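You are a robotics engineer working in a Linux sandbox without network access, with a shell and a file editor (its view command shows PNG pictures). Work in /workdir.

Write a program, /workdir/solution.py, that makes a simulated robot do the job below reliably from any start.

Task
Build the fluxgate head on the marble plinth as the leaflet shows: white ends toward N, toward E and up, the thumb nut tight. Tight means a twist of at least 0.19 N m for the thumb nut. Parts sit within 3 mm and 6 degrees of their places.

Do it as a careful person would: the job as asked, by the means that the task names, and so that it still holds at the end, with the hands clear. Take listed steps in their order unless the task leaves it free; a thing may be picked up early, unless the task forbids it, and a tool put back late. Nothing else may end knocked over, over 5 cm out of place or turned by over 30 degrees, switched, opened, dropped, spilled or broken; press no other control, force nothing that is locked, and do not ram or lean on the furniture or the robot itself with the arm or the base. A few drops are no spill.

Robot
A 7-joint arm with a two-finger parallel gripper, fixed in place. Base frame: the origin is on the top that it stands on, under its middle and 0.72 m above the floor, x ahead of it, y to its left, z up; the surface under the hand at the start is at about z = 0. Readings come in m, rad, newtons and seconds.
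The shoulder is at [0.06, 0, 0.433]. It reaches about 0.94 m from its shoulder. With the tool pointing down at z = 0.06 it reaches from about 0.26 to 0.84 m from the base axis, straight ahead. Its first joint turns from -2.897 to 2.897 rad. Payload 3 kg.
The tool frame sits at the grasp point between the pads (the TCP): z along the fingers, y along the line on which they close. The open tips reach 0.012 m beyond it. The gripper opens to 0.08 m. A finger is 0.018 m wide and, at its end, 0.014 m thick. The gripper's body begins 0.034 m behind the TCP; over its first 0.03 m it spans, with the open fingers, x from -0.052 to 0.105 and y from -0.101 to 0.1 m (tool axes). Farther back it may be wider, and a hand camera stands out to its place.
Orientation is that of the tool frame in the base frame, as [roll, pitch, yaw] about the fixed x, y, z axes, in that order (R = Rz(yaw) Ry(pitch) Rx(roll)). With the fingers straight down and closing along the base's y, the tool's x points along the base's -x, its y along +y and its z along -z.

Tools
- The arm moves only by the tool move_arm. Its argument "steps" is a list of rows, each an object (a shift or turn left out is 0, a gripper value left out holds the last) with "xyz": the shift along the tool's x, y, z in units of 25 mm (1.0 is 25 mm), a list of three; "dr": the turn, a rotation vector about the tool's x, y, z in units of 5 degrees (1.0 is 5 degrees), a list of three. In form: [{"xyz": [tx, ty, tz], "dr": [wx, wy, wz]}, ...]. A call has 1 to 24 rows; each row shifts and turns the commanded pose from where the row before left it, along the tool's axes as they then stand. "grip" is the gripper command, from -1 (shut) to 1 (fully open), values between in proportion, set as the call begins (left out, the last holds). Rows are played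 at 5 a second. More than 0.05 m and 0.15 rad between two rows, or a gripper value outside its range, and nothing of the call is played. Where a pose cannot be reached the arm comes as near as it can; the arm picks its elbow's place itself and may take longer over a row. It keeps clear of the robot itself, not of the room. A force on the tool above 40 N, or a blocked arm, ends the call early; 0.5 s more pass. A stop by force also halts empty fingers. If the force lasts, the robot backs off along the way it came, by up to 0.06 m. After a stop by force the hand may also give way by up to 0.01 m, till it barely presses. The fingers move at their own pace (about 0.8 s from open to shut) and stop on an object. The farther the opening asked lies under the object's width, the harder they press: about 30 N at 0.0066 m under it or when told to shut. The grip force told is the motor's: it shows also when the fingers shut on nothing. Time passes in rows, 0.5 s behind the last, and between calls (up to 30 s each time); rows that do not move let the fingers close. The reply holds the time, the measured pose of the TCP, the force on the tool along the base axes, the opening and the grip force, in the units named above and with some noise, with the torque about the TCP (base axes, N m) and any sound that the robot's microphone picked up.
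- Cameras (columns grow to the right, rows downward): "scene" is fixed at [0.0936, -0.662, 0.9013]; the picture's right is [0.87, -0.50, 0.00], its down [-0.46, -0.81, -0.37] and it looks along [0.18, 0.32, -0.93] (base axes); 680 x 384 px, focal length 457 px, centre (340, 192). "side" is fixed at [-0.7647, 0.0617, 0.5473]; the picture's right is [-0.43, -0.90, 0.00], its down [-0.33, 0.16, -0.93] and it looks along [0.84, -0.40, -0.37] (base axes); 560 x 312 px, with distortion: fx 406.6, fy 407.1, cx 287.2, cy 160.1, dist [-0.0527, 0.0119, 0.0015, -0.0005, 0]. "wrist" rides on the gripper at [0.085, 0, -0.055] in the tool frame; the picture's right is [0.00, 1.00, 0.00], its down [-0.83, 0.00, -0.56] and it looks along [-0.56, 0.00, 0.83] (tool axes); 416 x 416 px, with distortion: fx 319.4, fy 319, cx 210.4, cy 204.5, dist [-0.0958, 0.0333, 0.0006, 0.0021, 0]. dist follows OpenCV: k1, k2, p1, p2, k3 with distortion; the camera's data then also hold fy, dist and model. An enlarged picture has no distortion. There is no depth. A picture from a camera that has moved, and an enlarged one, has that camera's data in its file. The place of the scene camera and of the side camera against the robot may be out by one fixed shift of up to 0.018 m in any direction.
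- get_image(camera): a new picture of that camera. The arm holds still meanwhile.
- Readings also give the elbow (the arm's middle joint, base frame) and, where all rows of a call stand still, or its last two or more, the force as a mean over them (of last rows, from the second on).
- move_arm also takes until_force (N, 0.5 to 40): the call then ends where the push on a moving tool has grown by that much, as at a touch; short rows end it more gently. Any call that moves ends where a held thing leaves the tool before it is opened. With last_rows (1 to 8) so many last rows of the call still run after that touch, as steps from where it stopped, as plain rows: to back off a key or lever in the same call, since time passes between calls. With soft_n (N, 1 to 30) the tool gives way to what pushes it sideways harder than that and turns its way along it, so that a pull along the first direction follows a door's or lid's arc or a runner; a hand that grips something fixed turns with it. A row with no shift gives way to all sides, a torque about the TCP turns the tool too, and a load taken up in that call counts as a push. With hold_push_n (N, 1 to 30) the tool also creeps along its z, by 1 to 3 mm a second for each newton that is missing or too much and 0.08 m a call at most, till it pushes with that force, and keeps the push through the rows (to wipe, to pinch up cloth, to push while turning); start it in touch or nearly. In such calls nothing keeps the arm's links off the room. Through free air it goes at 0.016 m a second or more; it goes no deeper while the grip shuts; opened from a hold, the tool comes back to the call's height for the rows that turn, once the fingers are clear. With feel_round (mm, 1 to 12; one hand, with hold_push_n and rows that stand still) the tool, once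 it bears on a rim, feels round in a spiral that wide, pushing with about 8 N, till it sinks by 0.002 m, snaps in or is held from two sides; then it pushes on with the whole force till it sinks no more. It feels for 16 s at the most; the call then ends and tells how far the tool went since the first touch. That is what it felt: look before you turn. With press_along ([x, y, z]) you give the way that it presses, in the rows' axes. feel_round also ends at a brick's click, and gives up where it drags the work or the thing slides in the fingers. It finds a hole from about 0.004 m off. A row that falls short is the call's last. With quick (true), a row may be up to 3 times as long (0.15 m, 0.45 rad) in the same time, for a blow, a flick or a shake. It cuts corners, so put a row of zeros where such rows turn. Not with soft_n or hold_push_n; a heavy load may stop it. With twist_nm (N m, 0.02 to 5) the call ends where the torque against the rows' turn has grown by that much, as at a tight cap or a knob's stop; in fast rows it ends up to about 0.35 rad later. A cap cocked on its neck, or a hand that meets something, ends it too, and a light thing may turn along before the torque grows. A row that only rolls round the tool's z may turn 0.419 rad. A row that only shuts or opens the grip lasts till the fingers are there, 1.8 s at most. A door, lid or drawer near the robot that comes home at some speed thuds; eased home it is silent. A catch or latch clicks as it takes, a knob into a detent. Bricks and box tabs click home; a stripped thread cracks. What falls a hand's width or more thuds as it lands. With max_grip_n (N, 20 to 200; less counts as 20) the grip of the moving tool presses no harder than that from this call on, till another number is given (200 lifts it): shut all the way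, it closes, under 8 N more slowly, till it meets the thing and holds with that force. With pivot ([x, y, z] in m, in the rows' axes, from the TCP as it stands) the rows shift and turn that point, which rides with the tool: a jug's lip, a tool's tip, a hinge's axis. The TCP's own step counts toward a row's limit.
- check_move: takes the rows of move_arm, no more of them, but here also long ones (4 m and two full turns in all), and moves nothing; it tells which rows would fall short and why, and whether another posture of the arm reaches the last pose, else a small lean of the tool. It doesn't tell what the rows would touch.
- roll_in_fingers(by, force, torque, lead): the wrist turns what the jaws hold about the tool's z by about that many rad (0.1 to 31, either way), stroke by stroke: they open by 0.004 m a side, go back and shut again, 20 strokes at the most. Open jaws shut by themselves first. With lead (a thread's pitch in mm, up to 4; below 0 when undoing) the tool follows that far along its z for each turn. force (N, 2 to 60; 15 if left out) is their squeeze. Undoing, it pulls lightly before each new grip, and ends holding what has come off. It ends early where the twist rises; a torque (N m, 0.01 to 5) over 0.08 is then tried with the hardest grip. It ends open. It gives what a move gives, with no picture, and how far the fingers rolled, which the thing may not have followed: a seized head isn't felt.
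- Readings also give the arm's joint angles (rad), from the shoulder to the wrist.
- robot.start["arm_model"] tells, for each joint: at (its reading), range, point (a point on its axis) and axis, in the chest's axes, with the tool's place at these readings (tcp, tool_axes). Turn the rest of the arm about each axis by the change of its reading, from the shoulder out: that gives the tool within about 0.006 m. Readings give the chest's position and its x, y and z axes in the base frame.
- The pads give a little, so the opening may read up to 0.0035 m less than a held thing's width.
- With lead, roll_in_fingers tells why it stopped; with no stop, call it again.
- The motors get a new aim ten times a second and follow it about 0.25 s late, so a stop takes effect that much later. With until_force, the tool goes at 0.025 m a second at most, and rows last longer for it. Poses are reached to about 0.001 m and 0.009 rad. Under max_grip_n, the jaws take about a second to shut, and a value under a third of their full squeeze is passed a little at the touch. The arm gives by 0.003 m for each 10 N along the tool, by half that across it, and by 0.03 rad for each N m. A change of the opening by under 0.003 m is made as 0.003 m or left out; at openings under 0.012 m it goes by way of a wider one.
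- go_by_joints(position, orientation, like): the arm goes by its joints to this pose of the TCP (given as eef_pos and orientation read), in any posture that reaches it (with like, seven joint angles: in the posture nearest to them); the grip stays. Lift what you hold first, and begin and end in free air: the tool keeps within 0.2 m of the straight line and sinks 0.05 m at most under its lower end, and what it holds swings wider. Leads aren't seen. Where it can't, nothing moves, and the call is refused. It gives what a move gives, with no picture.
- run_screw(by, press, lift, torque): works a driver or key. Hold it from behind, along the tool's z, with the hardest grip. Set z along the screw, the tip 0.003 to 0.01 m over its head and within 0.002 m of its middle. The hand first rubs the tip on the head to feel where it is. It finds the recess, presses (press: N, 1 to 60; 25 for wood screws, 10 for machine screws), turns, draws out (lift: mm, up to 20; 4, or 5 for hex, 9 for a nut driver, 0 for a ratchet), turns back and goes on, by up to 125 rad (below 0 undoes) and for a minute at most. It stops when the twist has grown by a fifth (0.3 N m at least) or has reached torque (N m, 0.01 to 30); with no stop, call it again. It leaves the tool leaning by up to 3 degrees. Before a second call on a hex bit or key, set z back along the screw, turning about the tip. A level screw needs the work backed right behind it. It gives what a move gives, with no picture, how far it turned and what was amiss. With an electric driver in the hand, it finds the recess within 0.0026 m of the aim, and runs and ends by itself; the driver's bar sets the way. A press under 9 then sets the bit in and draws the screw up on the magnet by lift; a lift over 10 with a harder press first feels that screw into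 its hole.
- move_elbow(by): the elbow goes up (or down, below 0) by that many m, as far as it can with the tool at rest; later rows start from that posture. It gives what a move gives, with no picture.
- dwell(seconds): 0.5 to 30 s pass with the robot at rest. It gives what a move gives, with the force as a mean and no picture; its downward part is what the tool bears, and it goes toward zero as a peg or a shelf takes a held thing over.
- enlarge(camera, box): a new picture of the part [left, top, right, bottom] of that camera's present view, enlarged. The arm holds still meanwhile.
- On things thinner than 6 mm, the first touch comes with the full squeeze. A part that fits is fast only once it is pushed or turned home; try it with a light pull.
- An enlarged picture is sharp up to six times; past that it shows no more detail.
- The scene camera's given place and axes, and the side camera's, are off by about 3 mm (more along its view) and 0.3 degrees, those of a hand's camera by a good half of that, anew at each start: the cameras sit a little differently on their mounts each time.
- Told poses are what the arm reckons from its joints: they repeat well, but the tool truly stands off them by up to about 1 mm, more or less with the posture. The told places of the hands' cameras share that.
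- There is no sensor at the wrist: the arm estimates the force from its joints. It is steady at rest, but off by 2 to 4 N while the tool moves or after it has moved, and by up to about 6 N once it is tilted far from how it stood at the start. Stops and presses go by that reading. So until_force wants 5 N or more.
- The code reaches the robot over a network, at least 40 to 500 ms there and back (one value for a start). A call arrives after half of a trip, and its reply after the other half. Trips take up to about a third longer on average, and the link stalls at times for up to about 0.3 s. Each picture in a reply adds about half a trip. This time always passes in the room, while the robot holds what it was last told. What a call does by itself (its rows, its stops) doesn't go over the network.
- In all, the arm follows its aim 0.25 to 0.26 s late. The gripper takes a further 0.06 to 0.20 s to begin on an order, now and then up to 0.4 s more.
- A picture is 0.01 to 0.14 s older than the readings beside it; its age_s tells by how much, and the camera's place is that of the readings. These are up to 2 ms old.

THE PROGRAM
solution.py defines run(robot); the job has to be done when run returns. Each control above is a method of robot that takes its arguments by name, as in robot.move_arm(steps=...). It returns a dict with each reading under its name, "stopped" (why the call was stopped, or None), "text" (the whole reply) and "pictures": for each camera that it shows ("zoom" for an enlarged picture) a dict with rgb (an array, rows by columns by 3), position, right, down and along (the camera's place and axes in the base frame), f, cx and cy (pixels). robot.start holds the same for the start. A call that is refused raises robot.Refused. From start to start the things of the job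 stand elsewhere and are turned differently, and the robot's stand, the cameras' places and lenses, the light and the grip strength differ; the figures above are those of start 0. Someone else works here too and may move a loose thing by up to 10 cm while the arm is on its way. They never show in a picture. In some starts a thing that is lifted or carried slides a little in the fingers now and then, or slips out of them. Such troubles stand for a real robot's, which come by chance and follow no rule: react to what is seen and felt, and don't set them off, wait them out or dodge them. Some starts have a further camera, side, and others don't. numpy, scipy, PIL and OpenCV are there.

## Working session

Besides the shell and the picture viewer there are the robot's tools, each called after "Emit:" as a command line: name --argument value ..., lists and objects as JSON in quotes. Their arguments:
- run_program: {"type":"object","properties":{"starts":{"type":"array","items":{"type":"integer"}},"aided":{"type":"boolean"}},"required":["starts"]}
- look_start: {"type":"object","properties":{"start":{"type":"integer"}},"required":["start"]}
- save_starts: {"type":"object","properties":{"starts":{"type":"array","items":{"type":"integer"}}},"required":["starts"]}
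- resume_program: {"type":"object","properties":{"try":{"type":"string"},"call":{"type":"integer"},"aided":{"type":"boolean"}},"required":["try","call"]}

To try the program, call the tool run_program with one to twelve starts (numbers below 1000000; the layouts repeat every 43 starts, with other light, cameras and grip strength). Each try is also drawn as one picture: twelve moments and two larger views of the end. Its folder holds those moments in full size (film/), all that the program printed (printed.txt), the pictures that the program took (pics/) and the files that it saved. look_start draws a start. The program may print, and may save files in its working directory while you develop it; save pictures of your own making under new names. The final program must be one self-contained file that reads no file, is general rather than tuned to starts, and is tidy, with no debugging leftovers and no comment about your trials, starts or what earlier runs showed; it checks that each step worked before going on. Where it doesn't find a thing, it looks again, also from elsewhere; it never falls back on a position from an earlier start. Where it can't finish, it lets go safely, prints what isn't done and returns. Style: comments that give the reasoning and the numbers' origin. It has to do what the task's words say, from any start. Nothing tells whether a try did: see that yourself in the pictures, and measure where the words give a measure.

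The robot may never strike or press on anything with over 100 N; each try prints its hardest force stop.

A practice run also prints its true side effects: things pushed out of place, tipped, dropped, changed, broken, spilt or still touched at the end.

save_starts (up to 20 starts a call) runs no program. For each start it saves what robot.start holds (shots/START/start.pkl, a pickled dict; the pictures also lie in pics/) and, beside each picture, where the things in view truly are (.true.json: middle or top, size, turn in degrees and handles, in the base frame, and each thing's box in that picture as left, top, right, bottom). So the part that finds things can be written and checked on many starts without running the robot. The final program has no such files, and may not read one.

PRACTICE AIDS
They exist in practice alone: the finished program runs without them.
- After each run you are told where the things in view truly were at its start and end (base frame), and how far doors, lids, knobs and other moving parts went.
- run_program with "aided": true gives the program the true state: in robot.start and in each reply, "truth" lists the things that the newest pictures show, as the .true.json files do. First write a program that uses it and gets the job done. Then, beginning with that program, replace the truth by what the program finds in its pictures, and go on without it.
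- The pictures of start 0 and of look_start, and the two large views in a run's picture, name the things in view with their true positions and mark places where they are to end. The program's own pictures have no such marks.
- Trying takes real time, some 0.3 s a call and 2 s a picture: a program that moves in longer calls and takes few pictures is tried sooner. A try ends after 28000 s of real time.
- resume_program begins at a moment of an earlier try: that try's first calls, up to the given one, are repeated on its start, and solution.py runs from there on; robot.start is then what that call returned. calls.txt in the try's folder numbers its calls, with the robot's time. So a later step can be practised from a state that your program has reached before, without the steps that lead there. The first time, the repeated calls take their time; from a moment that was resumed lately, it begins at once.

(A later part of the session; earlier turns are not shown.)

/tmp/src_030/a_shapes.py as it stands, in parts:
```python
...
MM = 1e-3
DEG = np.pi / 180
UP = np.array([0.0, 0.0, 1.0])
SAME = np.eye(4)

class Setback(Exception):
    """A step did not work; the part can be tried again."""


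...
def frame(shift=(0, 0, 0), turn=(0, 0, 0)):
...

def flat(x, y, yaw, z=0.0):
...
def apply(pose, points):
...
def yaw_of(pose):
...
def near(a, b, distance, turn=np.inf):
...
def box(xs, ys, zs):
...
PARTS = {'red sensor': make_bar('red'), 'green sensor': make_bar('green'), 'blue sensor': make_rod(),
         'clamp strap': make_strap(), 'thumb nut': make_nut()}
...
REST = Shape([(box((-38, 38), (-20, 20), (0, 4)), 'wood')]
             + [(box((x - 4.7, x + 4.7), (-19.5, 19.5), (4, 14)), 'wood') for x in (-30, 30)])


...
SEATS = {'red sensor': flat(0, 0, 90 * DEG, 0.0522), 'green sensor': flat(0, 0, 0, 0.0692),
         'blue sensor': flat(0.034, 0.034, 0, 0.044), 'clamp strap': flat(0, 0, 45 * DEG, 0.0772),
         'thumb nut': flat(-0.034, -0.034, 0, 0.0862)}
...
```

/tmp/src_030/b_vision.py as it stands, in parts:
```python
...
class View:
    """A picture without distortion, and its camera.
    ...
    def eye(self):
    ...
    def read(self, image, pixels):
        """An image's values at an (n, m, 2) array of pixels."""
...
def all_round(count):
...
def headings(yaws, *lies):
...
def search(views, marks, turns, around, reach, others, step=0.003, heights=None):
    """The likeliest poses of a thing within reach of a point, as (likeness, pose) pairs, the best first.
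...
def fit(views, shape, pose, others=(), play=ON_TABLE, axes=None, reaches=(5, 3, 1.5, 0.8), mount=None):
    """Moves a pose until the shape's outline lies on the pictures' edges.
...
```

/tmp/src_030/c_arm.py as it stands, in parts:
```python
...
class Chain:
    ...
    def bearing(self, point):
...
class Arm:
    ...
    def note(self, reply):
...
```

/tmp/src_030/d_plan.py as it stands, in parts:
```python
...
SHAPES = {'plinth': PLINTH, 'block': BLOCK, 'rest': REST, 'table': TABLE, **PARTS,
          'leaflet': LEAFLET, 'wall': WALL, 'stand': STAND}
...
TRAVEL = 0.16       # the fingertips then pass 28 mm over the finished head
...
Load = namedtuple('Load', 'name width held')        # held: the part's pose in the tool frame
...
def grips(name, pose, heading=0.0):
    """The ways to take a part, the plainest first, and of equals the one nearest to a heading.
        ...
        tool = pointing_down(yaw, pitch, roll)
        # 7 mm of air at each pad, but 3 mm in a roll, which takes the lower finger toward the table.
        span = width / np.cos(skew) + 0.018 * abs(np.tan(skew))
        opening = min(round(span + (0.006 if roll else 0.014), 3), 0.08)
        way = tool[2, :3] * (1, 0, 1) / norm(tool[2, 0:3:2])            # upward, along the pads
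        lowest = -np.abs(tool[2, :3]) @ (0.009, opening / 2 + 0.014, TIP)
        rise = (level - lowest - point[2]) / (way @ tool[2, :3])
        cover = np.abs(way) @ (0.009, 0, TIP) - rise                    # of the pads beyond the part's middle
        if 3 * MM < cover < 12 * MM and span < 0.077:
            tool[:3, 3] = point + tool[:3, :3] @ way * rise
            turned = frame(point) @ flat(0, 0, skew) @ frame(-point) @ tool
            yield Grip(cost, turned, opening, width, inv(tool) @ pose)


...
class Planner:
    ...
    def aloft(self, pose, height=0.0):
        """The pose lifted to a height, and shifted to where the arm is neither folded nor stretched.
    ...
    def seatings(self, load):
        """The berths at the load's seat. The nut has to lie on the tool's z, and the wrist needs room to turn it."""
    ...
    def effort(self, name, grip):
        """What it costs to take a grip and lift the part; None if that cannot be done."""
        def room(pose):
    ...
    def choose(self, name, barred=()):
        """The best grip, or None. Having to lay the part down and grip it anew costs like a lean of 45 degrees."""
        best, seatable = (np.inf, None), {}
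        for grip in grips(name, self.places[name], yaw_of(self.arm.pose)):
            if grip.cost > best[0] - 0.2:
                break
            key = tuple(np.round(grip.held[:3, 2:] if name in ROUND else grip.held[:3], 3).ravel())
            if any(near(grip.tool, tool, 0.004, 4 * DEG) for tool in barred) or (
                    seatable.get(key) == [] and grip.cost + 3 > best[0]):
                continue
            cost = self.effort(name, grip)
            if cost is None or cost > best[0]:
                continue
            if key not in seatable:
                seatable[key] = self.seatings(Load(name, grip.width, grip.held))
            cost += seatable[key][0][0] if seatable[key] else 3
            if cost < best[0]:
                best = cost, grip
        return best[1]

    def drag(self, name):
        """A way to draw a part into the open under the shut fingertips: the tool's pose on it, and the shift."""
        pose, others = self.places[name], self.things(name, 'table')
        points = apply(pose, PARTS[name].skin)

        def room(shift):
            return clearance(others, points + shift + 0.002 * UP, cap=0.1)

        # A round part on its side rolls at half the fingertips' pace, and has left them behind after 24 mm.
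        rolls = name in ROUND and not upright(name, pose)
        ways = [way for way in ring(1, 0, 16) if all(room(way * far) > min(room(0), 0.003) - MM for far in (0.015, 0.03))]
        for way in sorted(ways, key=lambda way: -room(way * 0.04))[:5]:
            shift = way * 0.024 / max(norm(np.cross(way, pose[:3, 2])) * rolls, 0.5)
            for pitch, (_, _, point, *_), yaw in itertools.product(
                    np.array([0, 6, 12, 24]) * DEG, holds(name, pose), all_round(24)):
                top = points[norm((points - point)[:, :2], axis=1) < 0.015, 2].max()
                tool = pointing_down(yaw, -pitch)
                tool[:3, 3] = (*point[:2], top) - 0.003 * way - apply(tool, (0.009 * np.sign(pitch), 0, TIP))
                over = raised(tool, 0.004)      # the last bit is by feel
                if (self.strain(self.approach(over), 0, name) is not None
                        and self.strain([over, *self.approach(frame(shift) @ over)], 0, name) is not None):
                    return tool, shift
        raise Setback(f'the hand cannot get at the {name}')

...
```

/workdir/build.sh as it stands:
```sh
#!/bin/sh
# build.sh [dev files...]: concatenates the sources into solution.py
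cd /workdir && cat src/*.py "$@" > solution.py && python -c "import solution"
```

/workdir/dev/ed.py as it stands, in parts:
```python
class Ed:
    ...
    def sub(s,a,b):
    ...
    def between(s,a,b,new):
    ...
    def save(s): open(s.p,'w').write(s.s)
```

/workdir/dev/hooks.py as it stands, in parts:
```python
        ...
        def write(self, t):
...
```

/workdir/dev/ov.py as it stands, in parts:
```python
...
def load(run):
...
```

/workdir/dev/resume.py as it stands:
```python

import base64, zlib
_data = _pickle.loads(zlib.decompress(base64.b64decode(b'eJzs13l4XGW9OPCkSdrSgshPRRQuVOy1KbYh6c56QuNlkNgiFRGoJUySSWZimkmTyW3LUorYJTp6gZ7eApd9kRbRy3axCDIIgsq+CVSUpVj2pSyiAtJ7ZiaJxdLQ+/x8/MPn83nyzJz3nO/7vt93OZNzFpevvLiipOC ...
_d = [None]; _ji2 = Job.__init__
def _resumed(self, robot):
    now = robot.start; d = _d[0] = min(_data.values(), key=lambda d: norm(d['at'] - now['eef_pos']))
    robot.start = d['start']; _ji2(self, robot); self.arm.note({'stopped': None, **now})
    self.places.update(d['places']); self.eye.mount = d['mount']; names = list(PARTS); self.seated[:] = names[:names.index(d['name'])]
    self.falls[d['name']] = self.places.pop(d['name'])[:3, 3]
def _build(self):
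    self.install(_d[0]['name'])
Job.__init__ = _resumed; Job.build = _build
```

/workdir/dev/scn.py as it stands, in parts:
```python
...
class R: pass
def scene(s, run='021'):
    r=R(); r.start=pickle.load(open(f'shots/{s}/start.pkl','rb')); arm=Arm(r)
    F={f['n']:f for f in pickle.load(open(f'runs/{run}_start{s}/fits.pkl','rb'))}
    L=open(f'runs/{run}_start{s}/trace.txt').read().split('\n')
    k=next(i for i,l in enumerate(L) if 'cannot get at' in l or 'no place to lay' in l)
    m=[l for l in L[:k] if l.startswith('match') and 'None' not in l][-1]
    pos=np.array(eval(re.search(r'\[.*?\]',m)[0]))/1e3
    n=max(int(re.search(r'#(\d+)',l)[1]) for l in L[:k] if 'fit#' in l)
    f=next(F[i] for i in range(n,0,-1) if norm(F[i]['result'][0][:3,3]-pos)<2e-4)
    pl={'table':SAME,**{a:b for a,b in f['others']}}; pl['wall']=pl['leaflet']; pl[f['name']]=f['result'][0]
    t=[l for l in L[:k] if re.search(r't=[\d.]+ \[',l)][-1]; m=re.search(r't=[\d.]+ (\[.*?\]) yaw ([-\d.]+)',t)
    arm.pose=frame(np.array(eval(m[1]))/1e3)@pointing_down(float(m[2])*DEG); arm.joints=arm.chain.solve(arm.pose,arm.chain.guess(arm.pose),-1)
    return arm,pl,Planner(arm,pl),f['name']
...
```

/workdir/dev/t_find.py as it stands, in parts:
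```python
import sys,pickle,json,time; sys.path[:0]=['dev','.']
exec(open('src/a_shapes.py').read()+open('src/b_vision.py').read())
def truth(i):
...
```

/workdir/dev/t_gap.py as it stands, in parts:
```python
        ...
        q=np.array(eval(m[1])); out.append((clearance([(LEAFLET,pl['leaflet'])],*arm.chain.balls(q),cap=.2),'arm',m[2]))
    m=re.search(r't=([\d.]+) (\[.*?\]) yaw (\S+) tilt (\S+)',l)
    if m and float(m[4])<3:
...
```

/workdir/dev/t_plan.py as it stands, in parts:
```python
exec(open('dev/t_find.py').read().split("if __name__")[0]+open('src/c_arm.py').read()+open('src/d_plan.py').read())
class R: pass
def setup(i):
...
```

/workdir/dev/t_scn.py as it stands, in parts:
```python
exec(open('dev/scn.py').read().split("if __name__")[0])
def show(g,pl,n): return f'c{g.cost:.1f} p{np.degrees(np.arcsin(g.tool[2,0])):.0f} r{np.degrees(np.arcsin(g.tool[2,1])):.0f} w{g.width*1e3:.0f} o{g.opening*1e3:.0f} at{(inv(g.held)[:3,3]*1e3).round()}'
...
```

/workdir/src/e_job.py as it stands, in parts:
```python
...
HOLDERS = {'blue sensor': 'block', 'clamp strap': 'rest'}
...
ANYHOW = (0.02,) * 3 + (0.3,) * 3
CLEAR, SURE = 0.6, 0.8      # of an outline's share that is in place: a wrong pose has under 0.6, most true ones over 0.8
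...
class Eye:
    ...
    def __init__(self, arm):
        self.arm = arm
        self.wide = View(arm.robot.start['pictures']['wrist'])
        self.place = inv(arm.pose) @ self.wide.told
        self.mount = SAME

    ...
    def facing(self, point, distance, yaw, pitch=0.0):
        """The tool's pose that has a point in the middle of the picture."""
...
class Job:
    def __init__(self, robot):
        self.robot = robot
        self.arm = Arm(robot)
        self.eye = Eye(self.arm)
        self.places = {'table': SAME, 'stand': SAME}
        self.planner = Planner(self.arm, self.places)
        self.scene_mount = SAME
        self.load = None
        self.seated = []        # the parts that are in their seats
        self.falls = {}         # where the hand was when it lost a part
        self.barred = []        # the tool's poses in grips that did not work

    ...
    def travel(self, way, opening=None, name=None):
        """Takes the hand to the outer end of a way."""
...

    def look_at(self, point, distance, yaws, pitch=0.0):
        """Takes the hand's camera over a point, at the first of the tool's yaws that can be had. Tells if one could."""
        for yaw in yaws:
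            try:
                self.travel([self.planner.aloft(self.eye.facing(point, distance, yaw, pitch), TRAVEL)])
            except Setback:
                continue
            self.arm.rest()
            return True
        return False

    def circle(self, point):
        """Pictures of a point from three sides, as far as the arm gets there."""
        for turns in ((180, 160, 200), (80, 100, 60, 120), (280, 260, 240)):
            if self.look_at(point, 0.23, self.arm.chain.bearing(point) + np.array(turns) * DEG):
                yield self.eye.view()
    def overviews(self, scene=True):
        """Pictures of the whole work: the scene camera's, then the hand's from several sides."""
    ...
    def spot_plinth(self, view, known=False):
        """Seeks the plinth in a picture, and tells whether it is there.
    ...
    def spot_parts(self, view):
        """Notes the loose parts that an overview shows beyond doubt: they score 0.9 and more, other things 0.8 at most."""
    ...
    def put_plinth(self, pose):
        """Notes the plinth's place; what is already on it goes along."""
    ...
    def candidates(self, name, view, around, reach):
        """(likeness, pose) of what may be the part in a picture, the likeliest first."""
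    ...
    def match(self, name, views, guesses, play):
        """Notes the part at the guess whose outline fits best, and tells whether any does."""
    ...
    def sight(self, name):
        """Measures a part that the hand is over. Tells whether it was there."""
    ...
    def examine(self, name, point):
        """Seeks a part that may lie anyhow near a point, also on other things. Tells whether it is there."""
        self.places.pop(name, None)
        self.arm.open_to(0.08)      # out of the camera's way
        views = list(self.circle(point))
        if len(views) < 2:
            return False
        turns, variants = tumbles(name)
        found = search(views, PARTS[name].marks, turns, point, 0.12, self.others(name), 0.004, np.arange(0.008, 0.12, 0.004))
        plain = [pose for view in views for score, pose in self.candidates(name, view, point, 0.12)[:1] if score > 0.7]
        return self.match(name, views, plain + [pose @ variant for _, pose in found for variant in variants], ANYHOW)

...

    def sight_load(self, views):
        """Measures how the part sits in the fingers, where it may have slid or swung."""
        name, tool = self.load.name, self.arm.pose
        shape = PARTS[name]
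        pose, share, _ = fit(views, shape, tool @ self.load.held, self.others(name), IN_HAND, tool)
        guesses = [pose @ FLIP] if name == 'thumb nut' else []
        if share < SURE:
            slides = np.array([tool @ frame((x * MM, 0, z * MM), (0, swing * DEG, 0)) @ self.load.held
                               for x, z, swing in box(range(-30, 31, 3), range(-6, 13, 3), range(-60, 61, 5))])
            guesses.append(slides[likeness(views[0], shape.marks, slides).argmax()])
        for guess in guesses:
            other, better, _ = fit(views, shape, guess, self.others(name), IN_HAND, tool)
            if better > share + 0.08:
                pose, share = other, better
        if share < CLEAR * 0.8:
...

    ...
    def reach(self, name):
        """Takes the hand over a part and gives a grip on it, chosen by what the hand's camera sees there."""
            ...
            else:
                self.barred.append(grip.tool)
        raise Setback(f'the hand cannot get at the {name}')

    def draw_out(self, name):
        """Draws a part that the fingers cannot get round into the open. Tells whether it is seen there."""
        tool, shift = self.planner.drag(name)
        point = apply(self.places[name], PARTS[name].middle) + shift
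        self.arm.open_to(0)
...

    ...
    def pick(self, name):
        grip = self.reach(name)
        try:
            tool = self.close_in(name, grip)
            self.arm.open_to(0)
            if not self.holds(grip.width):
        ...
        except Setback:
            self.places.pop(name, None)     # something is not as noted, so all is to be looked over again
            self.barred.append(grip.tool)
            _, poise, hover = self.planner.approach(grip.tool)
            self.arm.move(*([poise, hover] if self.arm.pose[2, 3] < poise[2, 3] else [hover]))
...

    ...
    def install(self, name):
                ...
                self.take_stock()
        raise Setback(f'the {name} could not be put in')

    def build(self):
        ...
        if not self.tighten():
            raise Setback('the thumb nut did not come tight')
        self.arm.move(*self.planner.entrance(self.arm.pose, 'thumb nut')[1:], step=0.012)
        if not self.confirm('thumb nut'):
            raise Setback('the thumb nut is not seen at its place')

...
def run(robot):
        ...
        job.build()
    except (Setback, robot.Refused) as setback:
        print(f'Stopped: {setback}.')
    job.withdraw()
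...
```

```bash
cd /workdir; n=$(grep -n "^install === blue" runs/030_start90/trace.txt | cut -d: -f1); tail -n +$n runs/030_start90/trace.txt | grep -E "^match|^choose|stopped in" | grep -v -E "^Once|^!!" | cut -c1-150 | head -34
```

```text
choose clamp strap cost 0.0 [493.7, -263.7, 26.8] yaw 65.0 tilt 0.0 x 0 o 0.04
match clamp strap [495.4, -261.9, 13.9] yaw 64.3 tilt 0.0
choose clamp strap cost 0.0 [495.4, -261.9, 26.7] yaw 64.3 tilt 0.0 x -0 o 0.04
match clamp strap [495.4, -262.0, 14.0] yaw 64.3 tilt 0.0
play err [-0.2, 0.0, 0.4] t=370.2 [495.4, -261.4, 160.4] yaw 63.9 tilt 0.4 F=[0.0, -0.1, 0.2] w=0.0 stopped in row 3: the held thing left the tool; th
match clamp strap [506.0, -274.0, 5.0] yaw -51.0 tilt 1.6
choose clamp strap cost 0.0 [506.1, -273.9, 17.8] yaw -51.0 tilt 0.0 x 0 o 0.04
match clamp strap [506.2, -273.8, 4.9] yaw -51.0 tilt 1.6
play err [0.3, -0.3, 8.8] t=433.6 [506.6, -274.0, 26.6] yaw -51.1 tilt 0.1 F=[-0.8, 0.8, -1.8] w=0.0401 stopped in row 8: the force on the tool change
match clamp strap [507.1, -274.6, 5.2] yaw -51.0 tilt 1.3
choose clamp strap cost 0.4 [507.2, -274.6, 18.8] yaw -51.0 tilt 6.0 x 0 o 0.04
match clamp strap None
match clamp strap [507.0, -274.3, 5.1] yaw -51.0 tilt 1.3
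play err [0.9, 0.4, 8.6] t=501.1 [508.0, -273.9, 27.4] yaw -51.1 tilt 6.1 F=[-0.1, -0.1, 0.1] w=0.0401 stopped in row 8: the force on the tool changed
match clamp strap [507.2, -275.0, 5.3] yaw -51.1 tilt 1.7
choose clamp strap cost 0.4 [507.3, -274.9, 18.9] yaw -51.1 tilt 6.0 x 0 o 0.04
match clamp strap [507.2, -275.1, 5.1] yaw -51.2 tilt 1.7
play err [1.2, -1.0, 8.5] t=565.8 [508.5, -276.0, 27.4] yaw -51.3 tilt 6.3 F=[-0.6, 0.8, 0.4] w=0.0401 stopped in row 9: the force on the tool changed
match clamp strap [507.5, -274.9, 5.2] yaw -51.4 tilt 1.3
choose clamp strap cost 0.4 [507.6, -274.8, 18.9] yaw 128.6 tilt 6.0 x 0 o 0.04
match clamp strap None
match clamp strap None
match clamp strap [507.6, -274.6, 5.3] yaw -51.3 tilt 0.9
choose clamp strap cost 0.8 [507.6, -274.6, 19.7] yaw -51.3 tilt 12.0 x 0 o 0.04
match clamp strap [507.8, -275.0, 5.0] yaw -51.3 tilt 0.9
play err [1.4, -1.3, 8.3] t=696.9 [509.2, -276.3, 28.0] yaw -51.6 tilt 12.0 F=[-0.3, -0.3, -1.6] w=0.0401 stopped in row 9: the force on the tool chan
match clamp strap [507.1, -274.5, 5.0] yaw -51.4 tilt 1.7
choose clamp strap cost 1.0 [507.2, -274.4, 17.8] yaw -41.4 tilt 0.0 x 0 o 0.044
match clamp strap [507.3, -274.3, 4.9] yaw -51.4 tilt 1.7
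play err [0.4, -0.1, 8.8] t=763.5 [507.8, -274.3, 26.6] yaw -41.3 tilt 0.1 F=[-0.9, 0.0, -1.5] w=0.0439 stopped in row 9: the force on the tool change
match clamp strap [507.7, -274.6, 5.0] yaw -51.3 tilt 1.4
choose clamp strap cost 1.0 [507.8, -274.5, 17.8] yaw -61.3 tilt 0.0 x 0 o 0.044
match clamp strap [507.7, -274.7, 5.1] yaw -51.3 tilt 1.4
play err [-0.2, -0.4, 8.8] t=832.2 [507.6, -275.0, 26.6] yaw -61.3 tilt 0.5 F=[-0.3, 1.1, -1.7] w=0.0439 stopped in row 9: the force on the tool chang
```

```bash
cd /workdir; cat > /tmp/e5.py <<'E'
import sys; sys.path.insert(0,'dev')
from ed import Ed
e=Ed('src/a_shapes.py')
e.sub('''class Setback(Exception):
''','''class Stuck(Exception):
    """The job cannot go on."""


class Setback(Stuck):
''')
e.sub("""'wood') for x in (-30, 30)])
""","""'wood') for x in (-30, 30)],
             marks=[('wood', [(30, 0, 14)]), ('wood', box((-30, 30), (-15, 0, 15), (14,))),
                    ('warm', box((-15, 0, 15), (-15, 0, 15), (4,))), ('not warm', box((-20, 0, 20), (-27, 27), (2,))),
                    ('not warm', box((-47, 47), (-12, 12), (6,)))])
""")
e.save()
e=Ed('src/d_plan.py')
e.sub('''        if 3 * MM < cover < 12 * MM and span < 0.077:
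''','''        # Askew, the pads' edges touch first. One that comes onto the part's end squeezes it out.
        edge = norm(point - apply(pose, PARTS[name].middle)) + (0.009 + width / 2 * abs(np.sin(skew))) / np.cos(skew)
        if 3 * MM < cover < 12 * MM and span < 0.077 and (skew == 0 or edge < min(PARTS[name].radius, 0.048) + 0.005):
''')
e.sub("if any(near(grip.tool, tool, 0.004, 4 * DEG) for tool in barred) or (","if any(near(grip.tool, tool, 0.006, turn) for tool, turn in barred) or (")
e.sub('''        for way in sorted(ways, key=lambda way: -room(way * 0.04))[:5]:
''','''        topples = name == 'blue sensor' and not rolls
        for way in [] if topples else sorted(ways, key=lambda way: -room(way * 0.04))[:5]:
''')
e.save()
e=Ed('src/e_job.py')
e.sub("# the tool's poses in grips that did not work","# grips that did not work: the tool's pose, and by what turn another has to differ")
e.sub("                self.barred.append(grip.tool)\n        raise","                self.barred.append((grip.tool, 4 * DEG))\n        raise")
e.sub('''        grip = self.reach(name)
        try:
''','''        grip = self.reach(name)
        noted = self.places[name]
        try:
''')
e.sub('''            self.places.pop(name, None)     # something is not as noted, so all is to be looked over again
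            self.barred.append(grip.tool)
''','''            # All is to be looked over again. If the part was as noted, the grip and its like are to blame.
            self.barred.append((grip.tool, (30 if near(self.places.pop(name, SAME), noted, 5 * MM) else 4) * DEG))
''')
e.sub('''        tool, shift = self.planner.drag(name)
''','''        self.barred.clear()
        tool, shift = self.planner.drag(name)
''')
e.between("    def look_at(","            except Setback:",'''    def look_at(self, point, distance, yaws, pitch=0.0):
        """Takes the hand's camera over a point, at the first of the tool's yaws that can be had. Tells if one could.

        Where the arm would be stretched or folded, the hand leans to keep the point in sight.
        """
        def off(pose):
            return max(norm((self.planner.aloft(pose, TRAVEL) - pose)[:2, 3]), 0.03)

        axis = apply(flat(0, 0, self.arm.chain.bearing(point)), (0, DEG, 0))
        for yaw in yaws:
            pose = min((frame(point, axis * lean) @ frame(-point) @ self.eye.facing(point, distance, yaw, pitch)
                        for lean in (0, -10, 10, -20, -30)), key=off)
            try:
                self.travel([self.planner.aloft(pose, TRAVEL)])
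''')
e.between("        return self.match(name, views, plain +","    def sight_load(",'''        there = self.match(name, views, plain + [pose @ variant for _, pose in found for variant in variants], ANYHOW)
        for key in HOLDERS.values():
            if key in self.places and norm(self.places[key][:3, 3] - point) < 0.12:
                self.sight_holder(key, views)
        return there

    def sight_holder(self, name, views):
        """Measures the block or the rest anew, for a falling part may have shifted it."""
        shape, old, others = SHAPES[name], self.places[name], self.others(name)
        marks = [mark for mark in shape.marks if mark[0] != 'white']
        guesses = [old] + [pose for _, pose in search(views, marks, headings(all_round(48)), old[:3, 3], 0.07, others)[:1]]
        pose, share, _ = max((fit(views, shape, guess, others) for guess in guesses), key=lambda found: found[1])
        if share > CLEAR:
            self.places[name] = pose

    def find(self, name):
        """Looks over the whole work anew, and examines what may be the part, where it fell, and the plinth."""
        for _ in range(3):
            tried = []
            for view in self.overviews():
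                self.spot_plinth(view, known=True)
                self.spot_parts(view)
                plinth = apply(self.places['plinth'], 0.04 * UP)
                clues = [(0.85, self.falls.get(name, plinth)), (0.7, plinth)] + [
                    (score, apply(pose, PARTS[name].middle)) for score, pose in self.candidates(name, view, plinth, 0.55)[:2]]
                for score, point in sorted(clues, key=lambda clue: -clue[0]):
                    if score > 0.6 and all(norm(point - old) > 0.06 for old in tried):
                        tried.append(point)
                        if self.examine(name, point):
                            return True
        raise Stuck(f'the {name} is nowhere to be seen')

''')
e.sub("raise Setback(f'the {name} could not be put in')","raise Stuck(f'the {name} could not be put in')")
e.sub("raise Setback('the thumb nut did not come tight')","raise Stuck('the thumb nut did not come tight')")
e.sub("raise Setback('the thumb nut is not seen at its place')","raise Stuck('the thumb nut is not seen at its place')")
e.sub('''    except (Setback, robot.Refused) as setback:
        print(f'Stopped: {setback}.')''','''    except (Stuck, robot.Refused) as reason:
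        print(f'Stopped: {reason}.')''')
e.save()
E
python /tmp/e5.py; cat > /tmp/g.py <<'E'
exec(open('dev/t_plan.py').read().split("if __name__=='__main__':\n  for i in map")[0])
arm,pl,P=setup(3); n='clamp strap'; print(arm.chain.shoulder)
for k in list(PARTS)[:3]: pl[k]=pl['plinth']@SEATS[k]
c=0
for g in grips(n,pl[n]):
    e=P.effort(n,g)
    if e is not None:
        h=g.held; c+=1
        print(f'e{e:.1f} c{g.cost:.1f} p{np.degrees(np.arcsin(g.tool[2,0])):.0f} r{np.degrees(np.arcsin(g.tool[2,1])):.0f} x{inv(h)[0,3]*1e3:.0f} z{inv(h)[2,3]*1e3:.0f} k{((yaw_of(g.tool@h)-yaw_of(pl[n]))/DEG+180)%360-180:.0f}', bool(P.seatings(Load(n,g.width,h))))
        if c>14: break
E
python /tmp/g.py; python dev/t_plan.py 2 3 9 10 13
```

```text
[ 6.020e-02 -7.600e-05  4.329e-01]
e7.6 c6.8 p35 r0 x0 z16 k45 False
e7.9 c6.8 p-35 r0 x0 z16 k45 False
e8.3 c7.5 p45 r0 x-0 z16 k45 False
e9.8 c7.8 p35 r0 x0 z9 k45 False
e10.6 c8.2 p35 r0 x-20 z16 k45 False
e8.5 c8.2 p35 r0 x20 z16 k45 False
e10.1 c8.2 p-35 r0 x-20 z16 k45 True
e10.0 c8.2 p-35 r0 x20 z16 k45 False
e9.2 c8.3 p35 r-7 x-0 z14 k30 False
e10.9 c8.8 p45 r0 x-20 z16 k45 False
e9.1 c8.8 p45 r0 x20 z16 k45 False
e10.1 c9.0 p45 r-6 x-0 z13 k30 False
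e9.9 c9.1 p24 r-16 x-0 z14 k10 False
e9.8 c9.1 p-24 r16 x-0 z14 k10 True
e11.7 c9.4 p-24 r16 x20 z14 k0 False
 2 | red ok c4.6 p-24 r0 x0 k-30 g8 8s 2s 2s 0s | thu RE c0.8 p-12 r0 x-0 k0 g19 2s
 3 0s | gre ok c0.4 p6 r0 x0 k0 g50 2s 2s | cla ok c9.1 p-24 r16 x-0 k10 g22 5s 6s
 9 | red RE c2.7 p0 r0 x41 k0 g5 5s | gre ok c0.8 p0 r0 x12 k0 g20 4s 2s 0s | thu RE c0.8 p12 r0 x-0 k0 g16 2s
10 | red RE c2.6 p-24 r0 x0 k-10 g9 8s | gre ok c1.0 p0 r0 x-0 k-10 g8 11s 2s 0s 7s
13 | red ok c8.4 p-24 r0 x-12 k60 g10 9s 2s 2s | cla ok c0.4 p6 r0 x-0 k0 g45 1s 5s
```

```bash
cd /workdir; cat > dev/mkresume.py <<'E'
"""mkresume.py RUN:START:PATTERN[:lost] ...: writes dev/resume.py, which lets a resumed try go on from the first trace line with the pattern"""
exec(open('dev/scn.py').read().split("def scene")[0])
import base64,zlib
data={}
for arg in sys.argv[1:]:
    run,s,pat,*lost=arg.split(':'); d=f'runs/{run}_start{s}'
    st=pickle.load(open(f'shots/{s}/start.pkl','rb')); F=pickle.load(open(d+'/fits.pkl','rb'))
    mount=[f['result'][2] for f in F if f['result'][2] is not None][-1]
    pic,pose,_=next(f for f in F if f['name']=='leaflet')['views'][0]; smount=inv(View(pic).told)@pose
    for p in st['pictures'].values(): p['rgb']=np.zeros_like(p['rgb'])
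    L=open(d+'/trace.txt').read().split('\n'); k=next(i for i,l in enumerate(L) if re.search(pat,l))
    n=max(int(re.search(r'#(\d+)',l)[1]) for l in L[:k] if 'fit#' in l)
    pl={'table':SAME}
    for f in F[:n]: pl.update({a:b for a,b in f['others']})
    pl['wall']=pl['leaflet']; seated=[l[12:].split('  ')[0] for l in L[:k+1] if l.startswith('install ===')]
    m=re.search(r't=([\d.]+) (\[.*?\])',[l for l in L[:k] if re.search(r't=[\d.]+ \[',l)][-1]); t=float(m[1])
    call=max(int(l.split()[0]) for l in open(d+'/calls.txt') if float(l.split()[1])<=t+.05)
    data[arg]=dict(start=st,places=pl,seated=seated,mount=mount,smount=smount,lost=bool(lost),at=np.array(eval(m[2]))/1e3); print(f'{run}_start{s} call {call} {seated}')
open('dev/resume.py','w').write(f'''
import base64, zlib
_data = _pickle.loads(zlib.decompress(base64.b64decode({base64.b64encode(zlib.compress(pickle.dumps(data)))!r})))
_ji2 = Job.__init__; _install = Job.install
def _resumed(self, robot):
    now = robot.start; d = min(_data.values(), key=lambda d: norm(d['at'] - now['eef_pos']))
    robot.start = d['start']; _ji2(self, robot); self.arm.note({{'stopped': None, **now}})
    self.places.update(d['places']); self.eye.mount = d['mount']; self.scene_mount = d['smount']; self.seated[:] = d['seated']
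    self.put_plinth(self.places['plinth']); name = list(PARTS)[len(self.seated)]
    if d['lost']: self.falls[name] = self.arm.pose[:3, 3] * (1, 1, 0) + .03 * UP; self.places.pop(name, None)
Job.__init__ = _resumed; Job.survey = lambda self: None
Job.install = lambda self, name: name in self.seated or _install(self, name)
''')
E
echo ok
```

```text
ok
```

Emit:
save_starts --starts '[89,90]'

```text
shots/89: start.pkl, pics/000_scene.true.json, pics/000_wrist.true.json, pics/000_side.true.json
shots/90: start.pkl, pics/000_scene.true.json, pics/000_wrist.true.json, pics/000_side.true.json
```

```bash
cd /workdir; python dev/mkresume.py "030:89:^install === blue" "030:89:did not close:lost" "030:90:^!! seat.*left the tool:lost" && ./build.sh dev/hooks.py dev/resume.py; rm runs/030_start89/fits.pkl
```

```text
030_start89 call 116 ['red sensor', 'green sensor', 'blue sensor']
030_start89 call 133 ['red sensor', 'green sensor', 'blue sensor']
030_start90 call 197 ['red sensor', 'green sensor', 'blue sensor']
```

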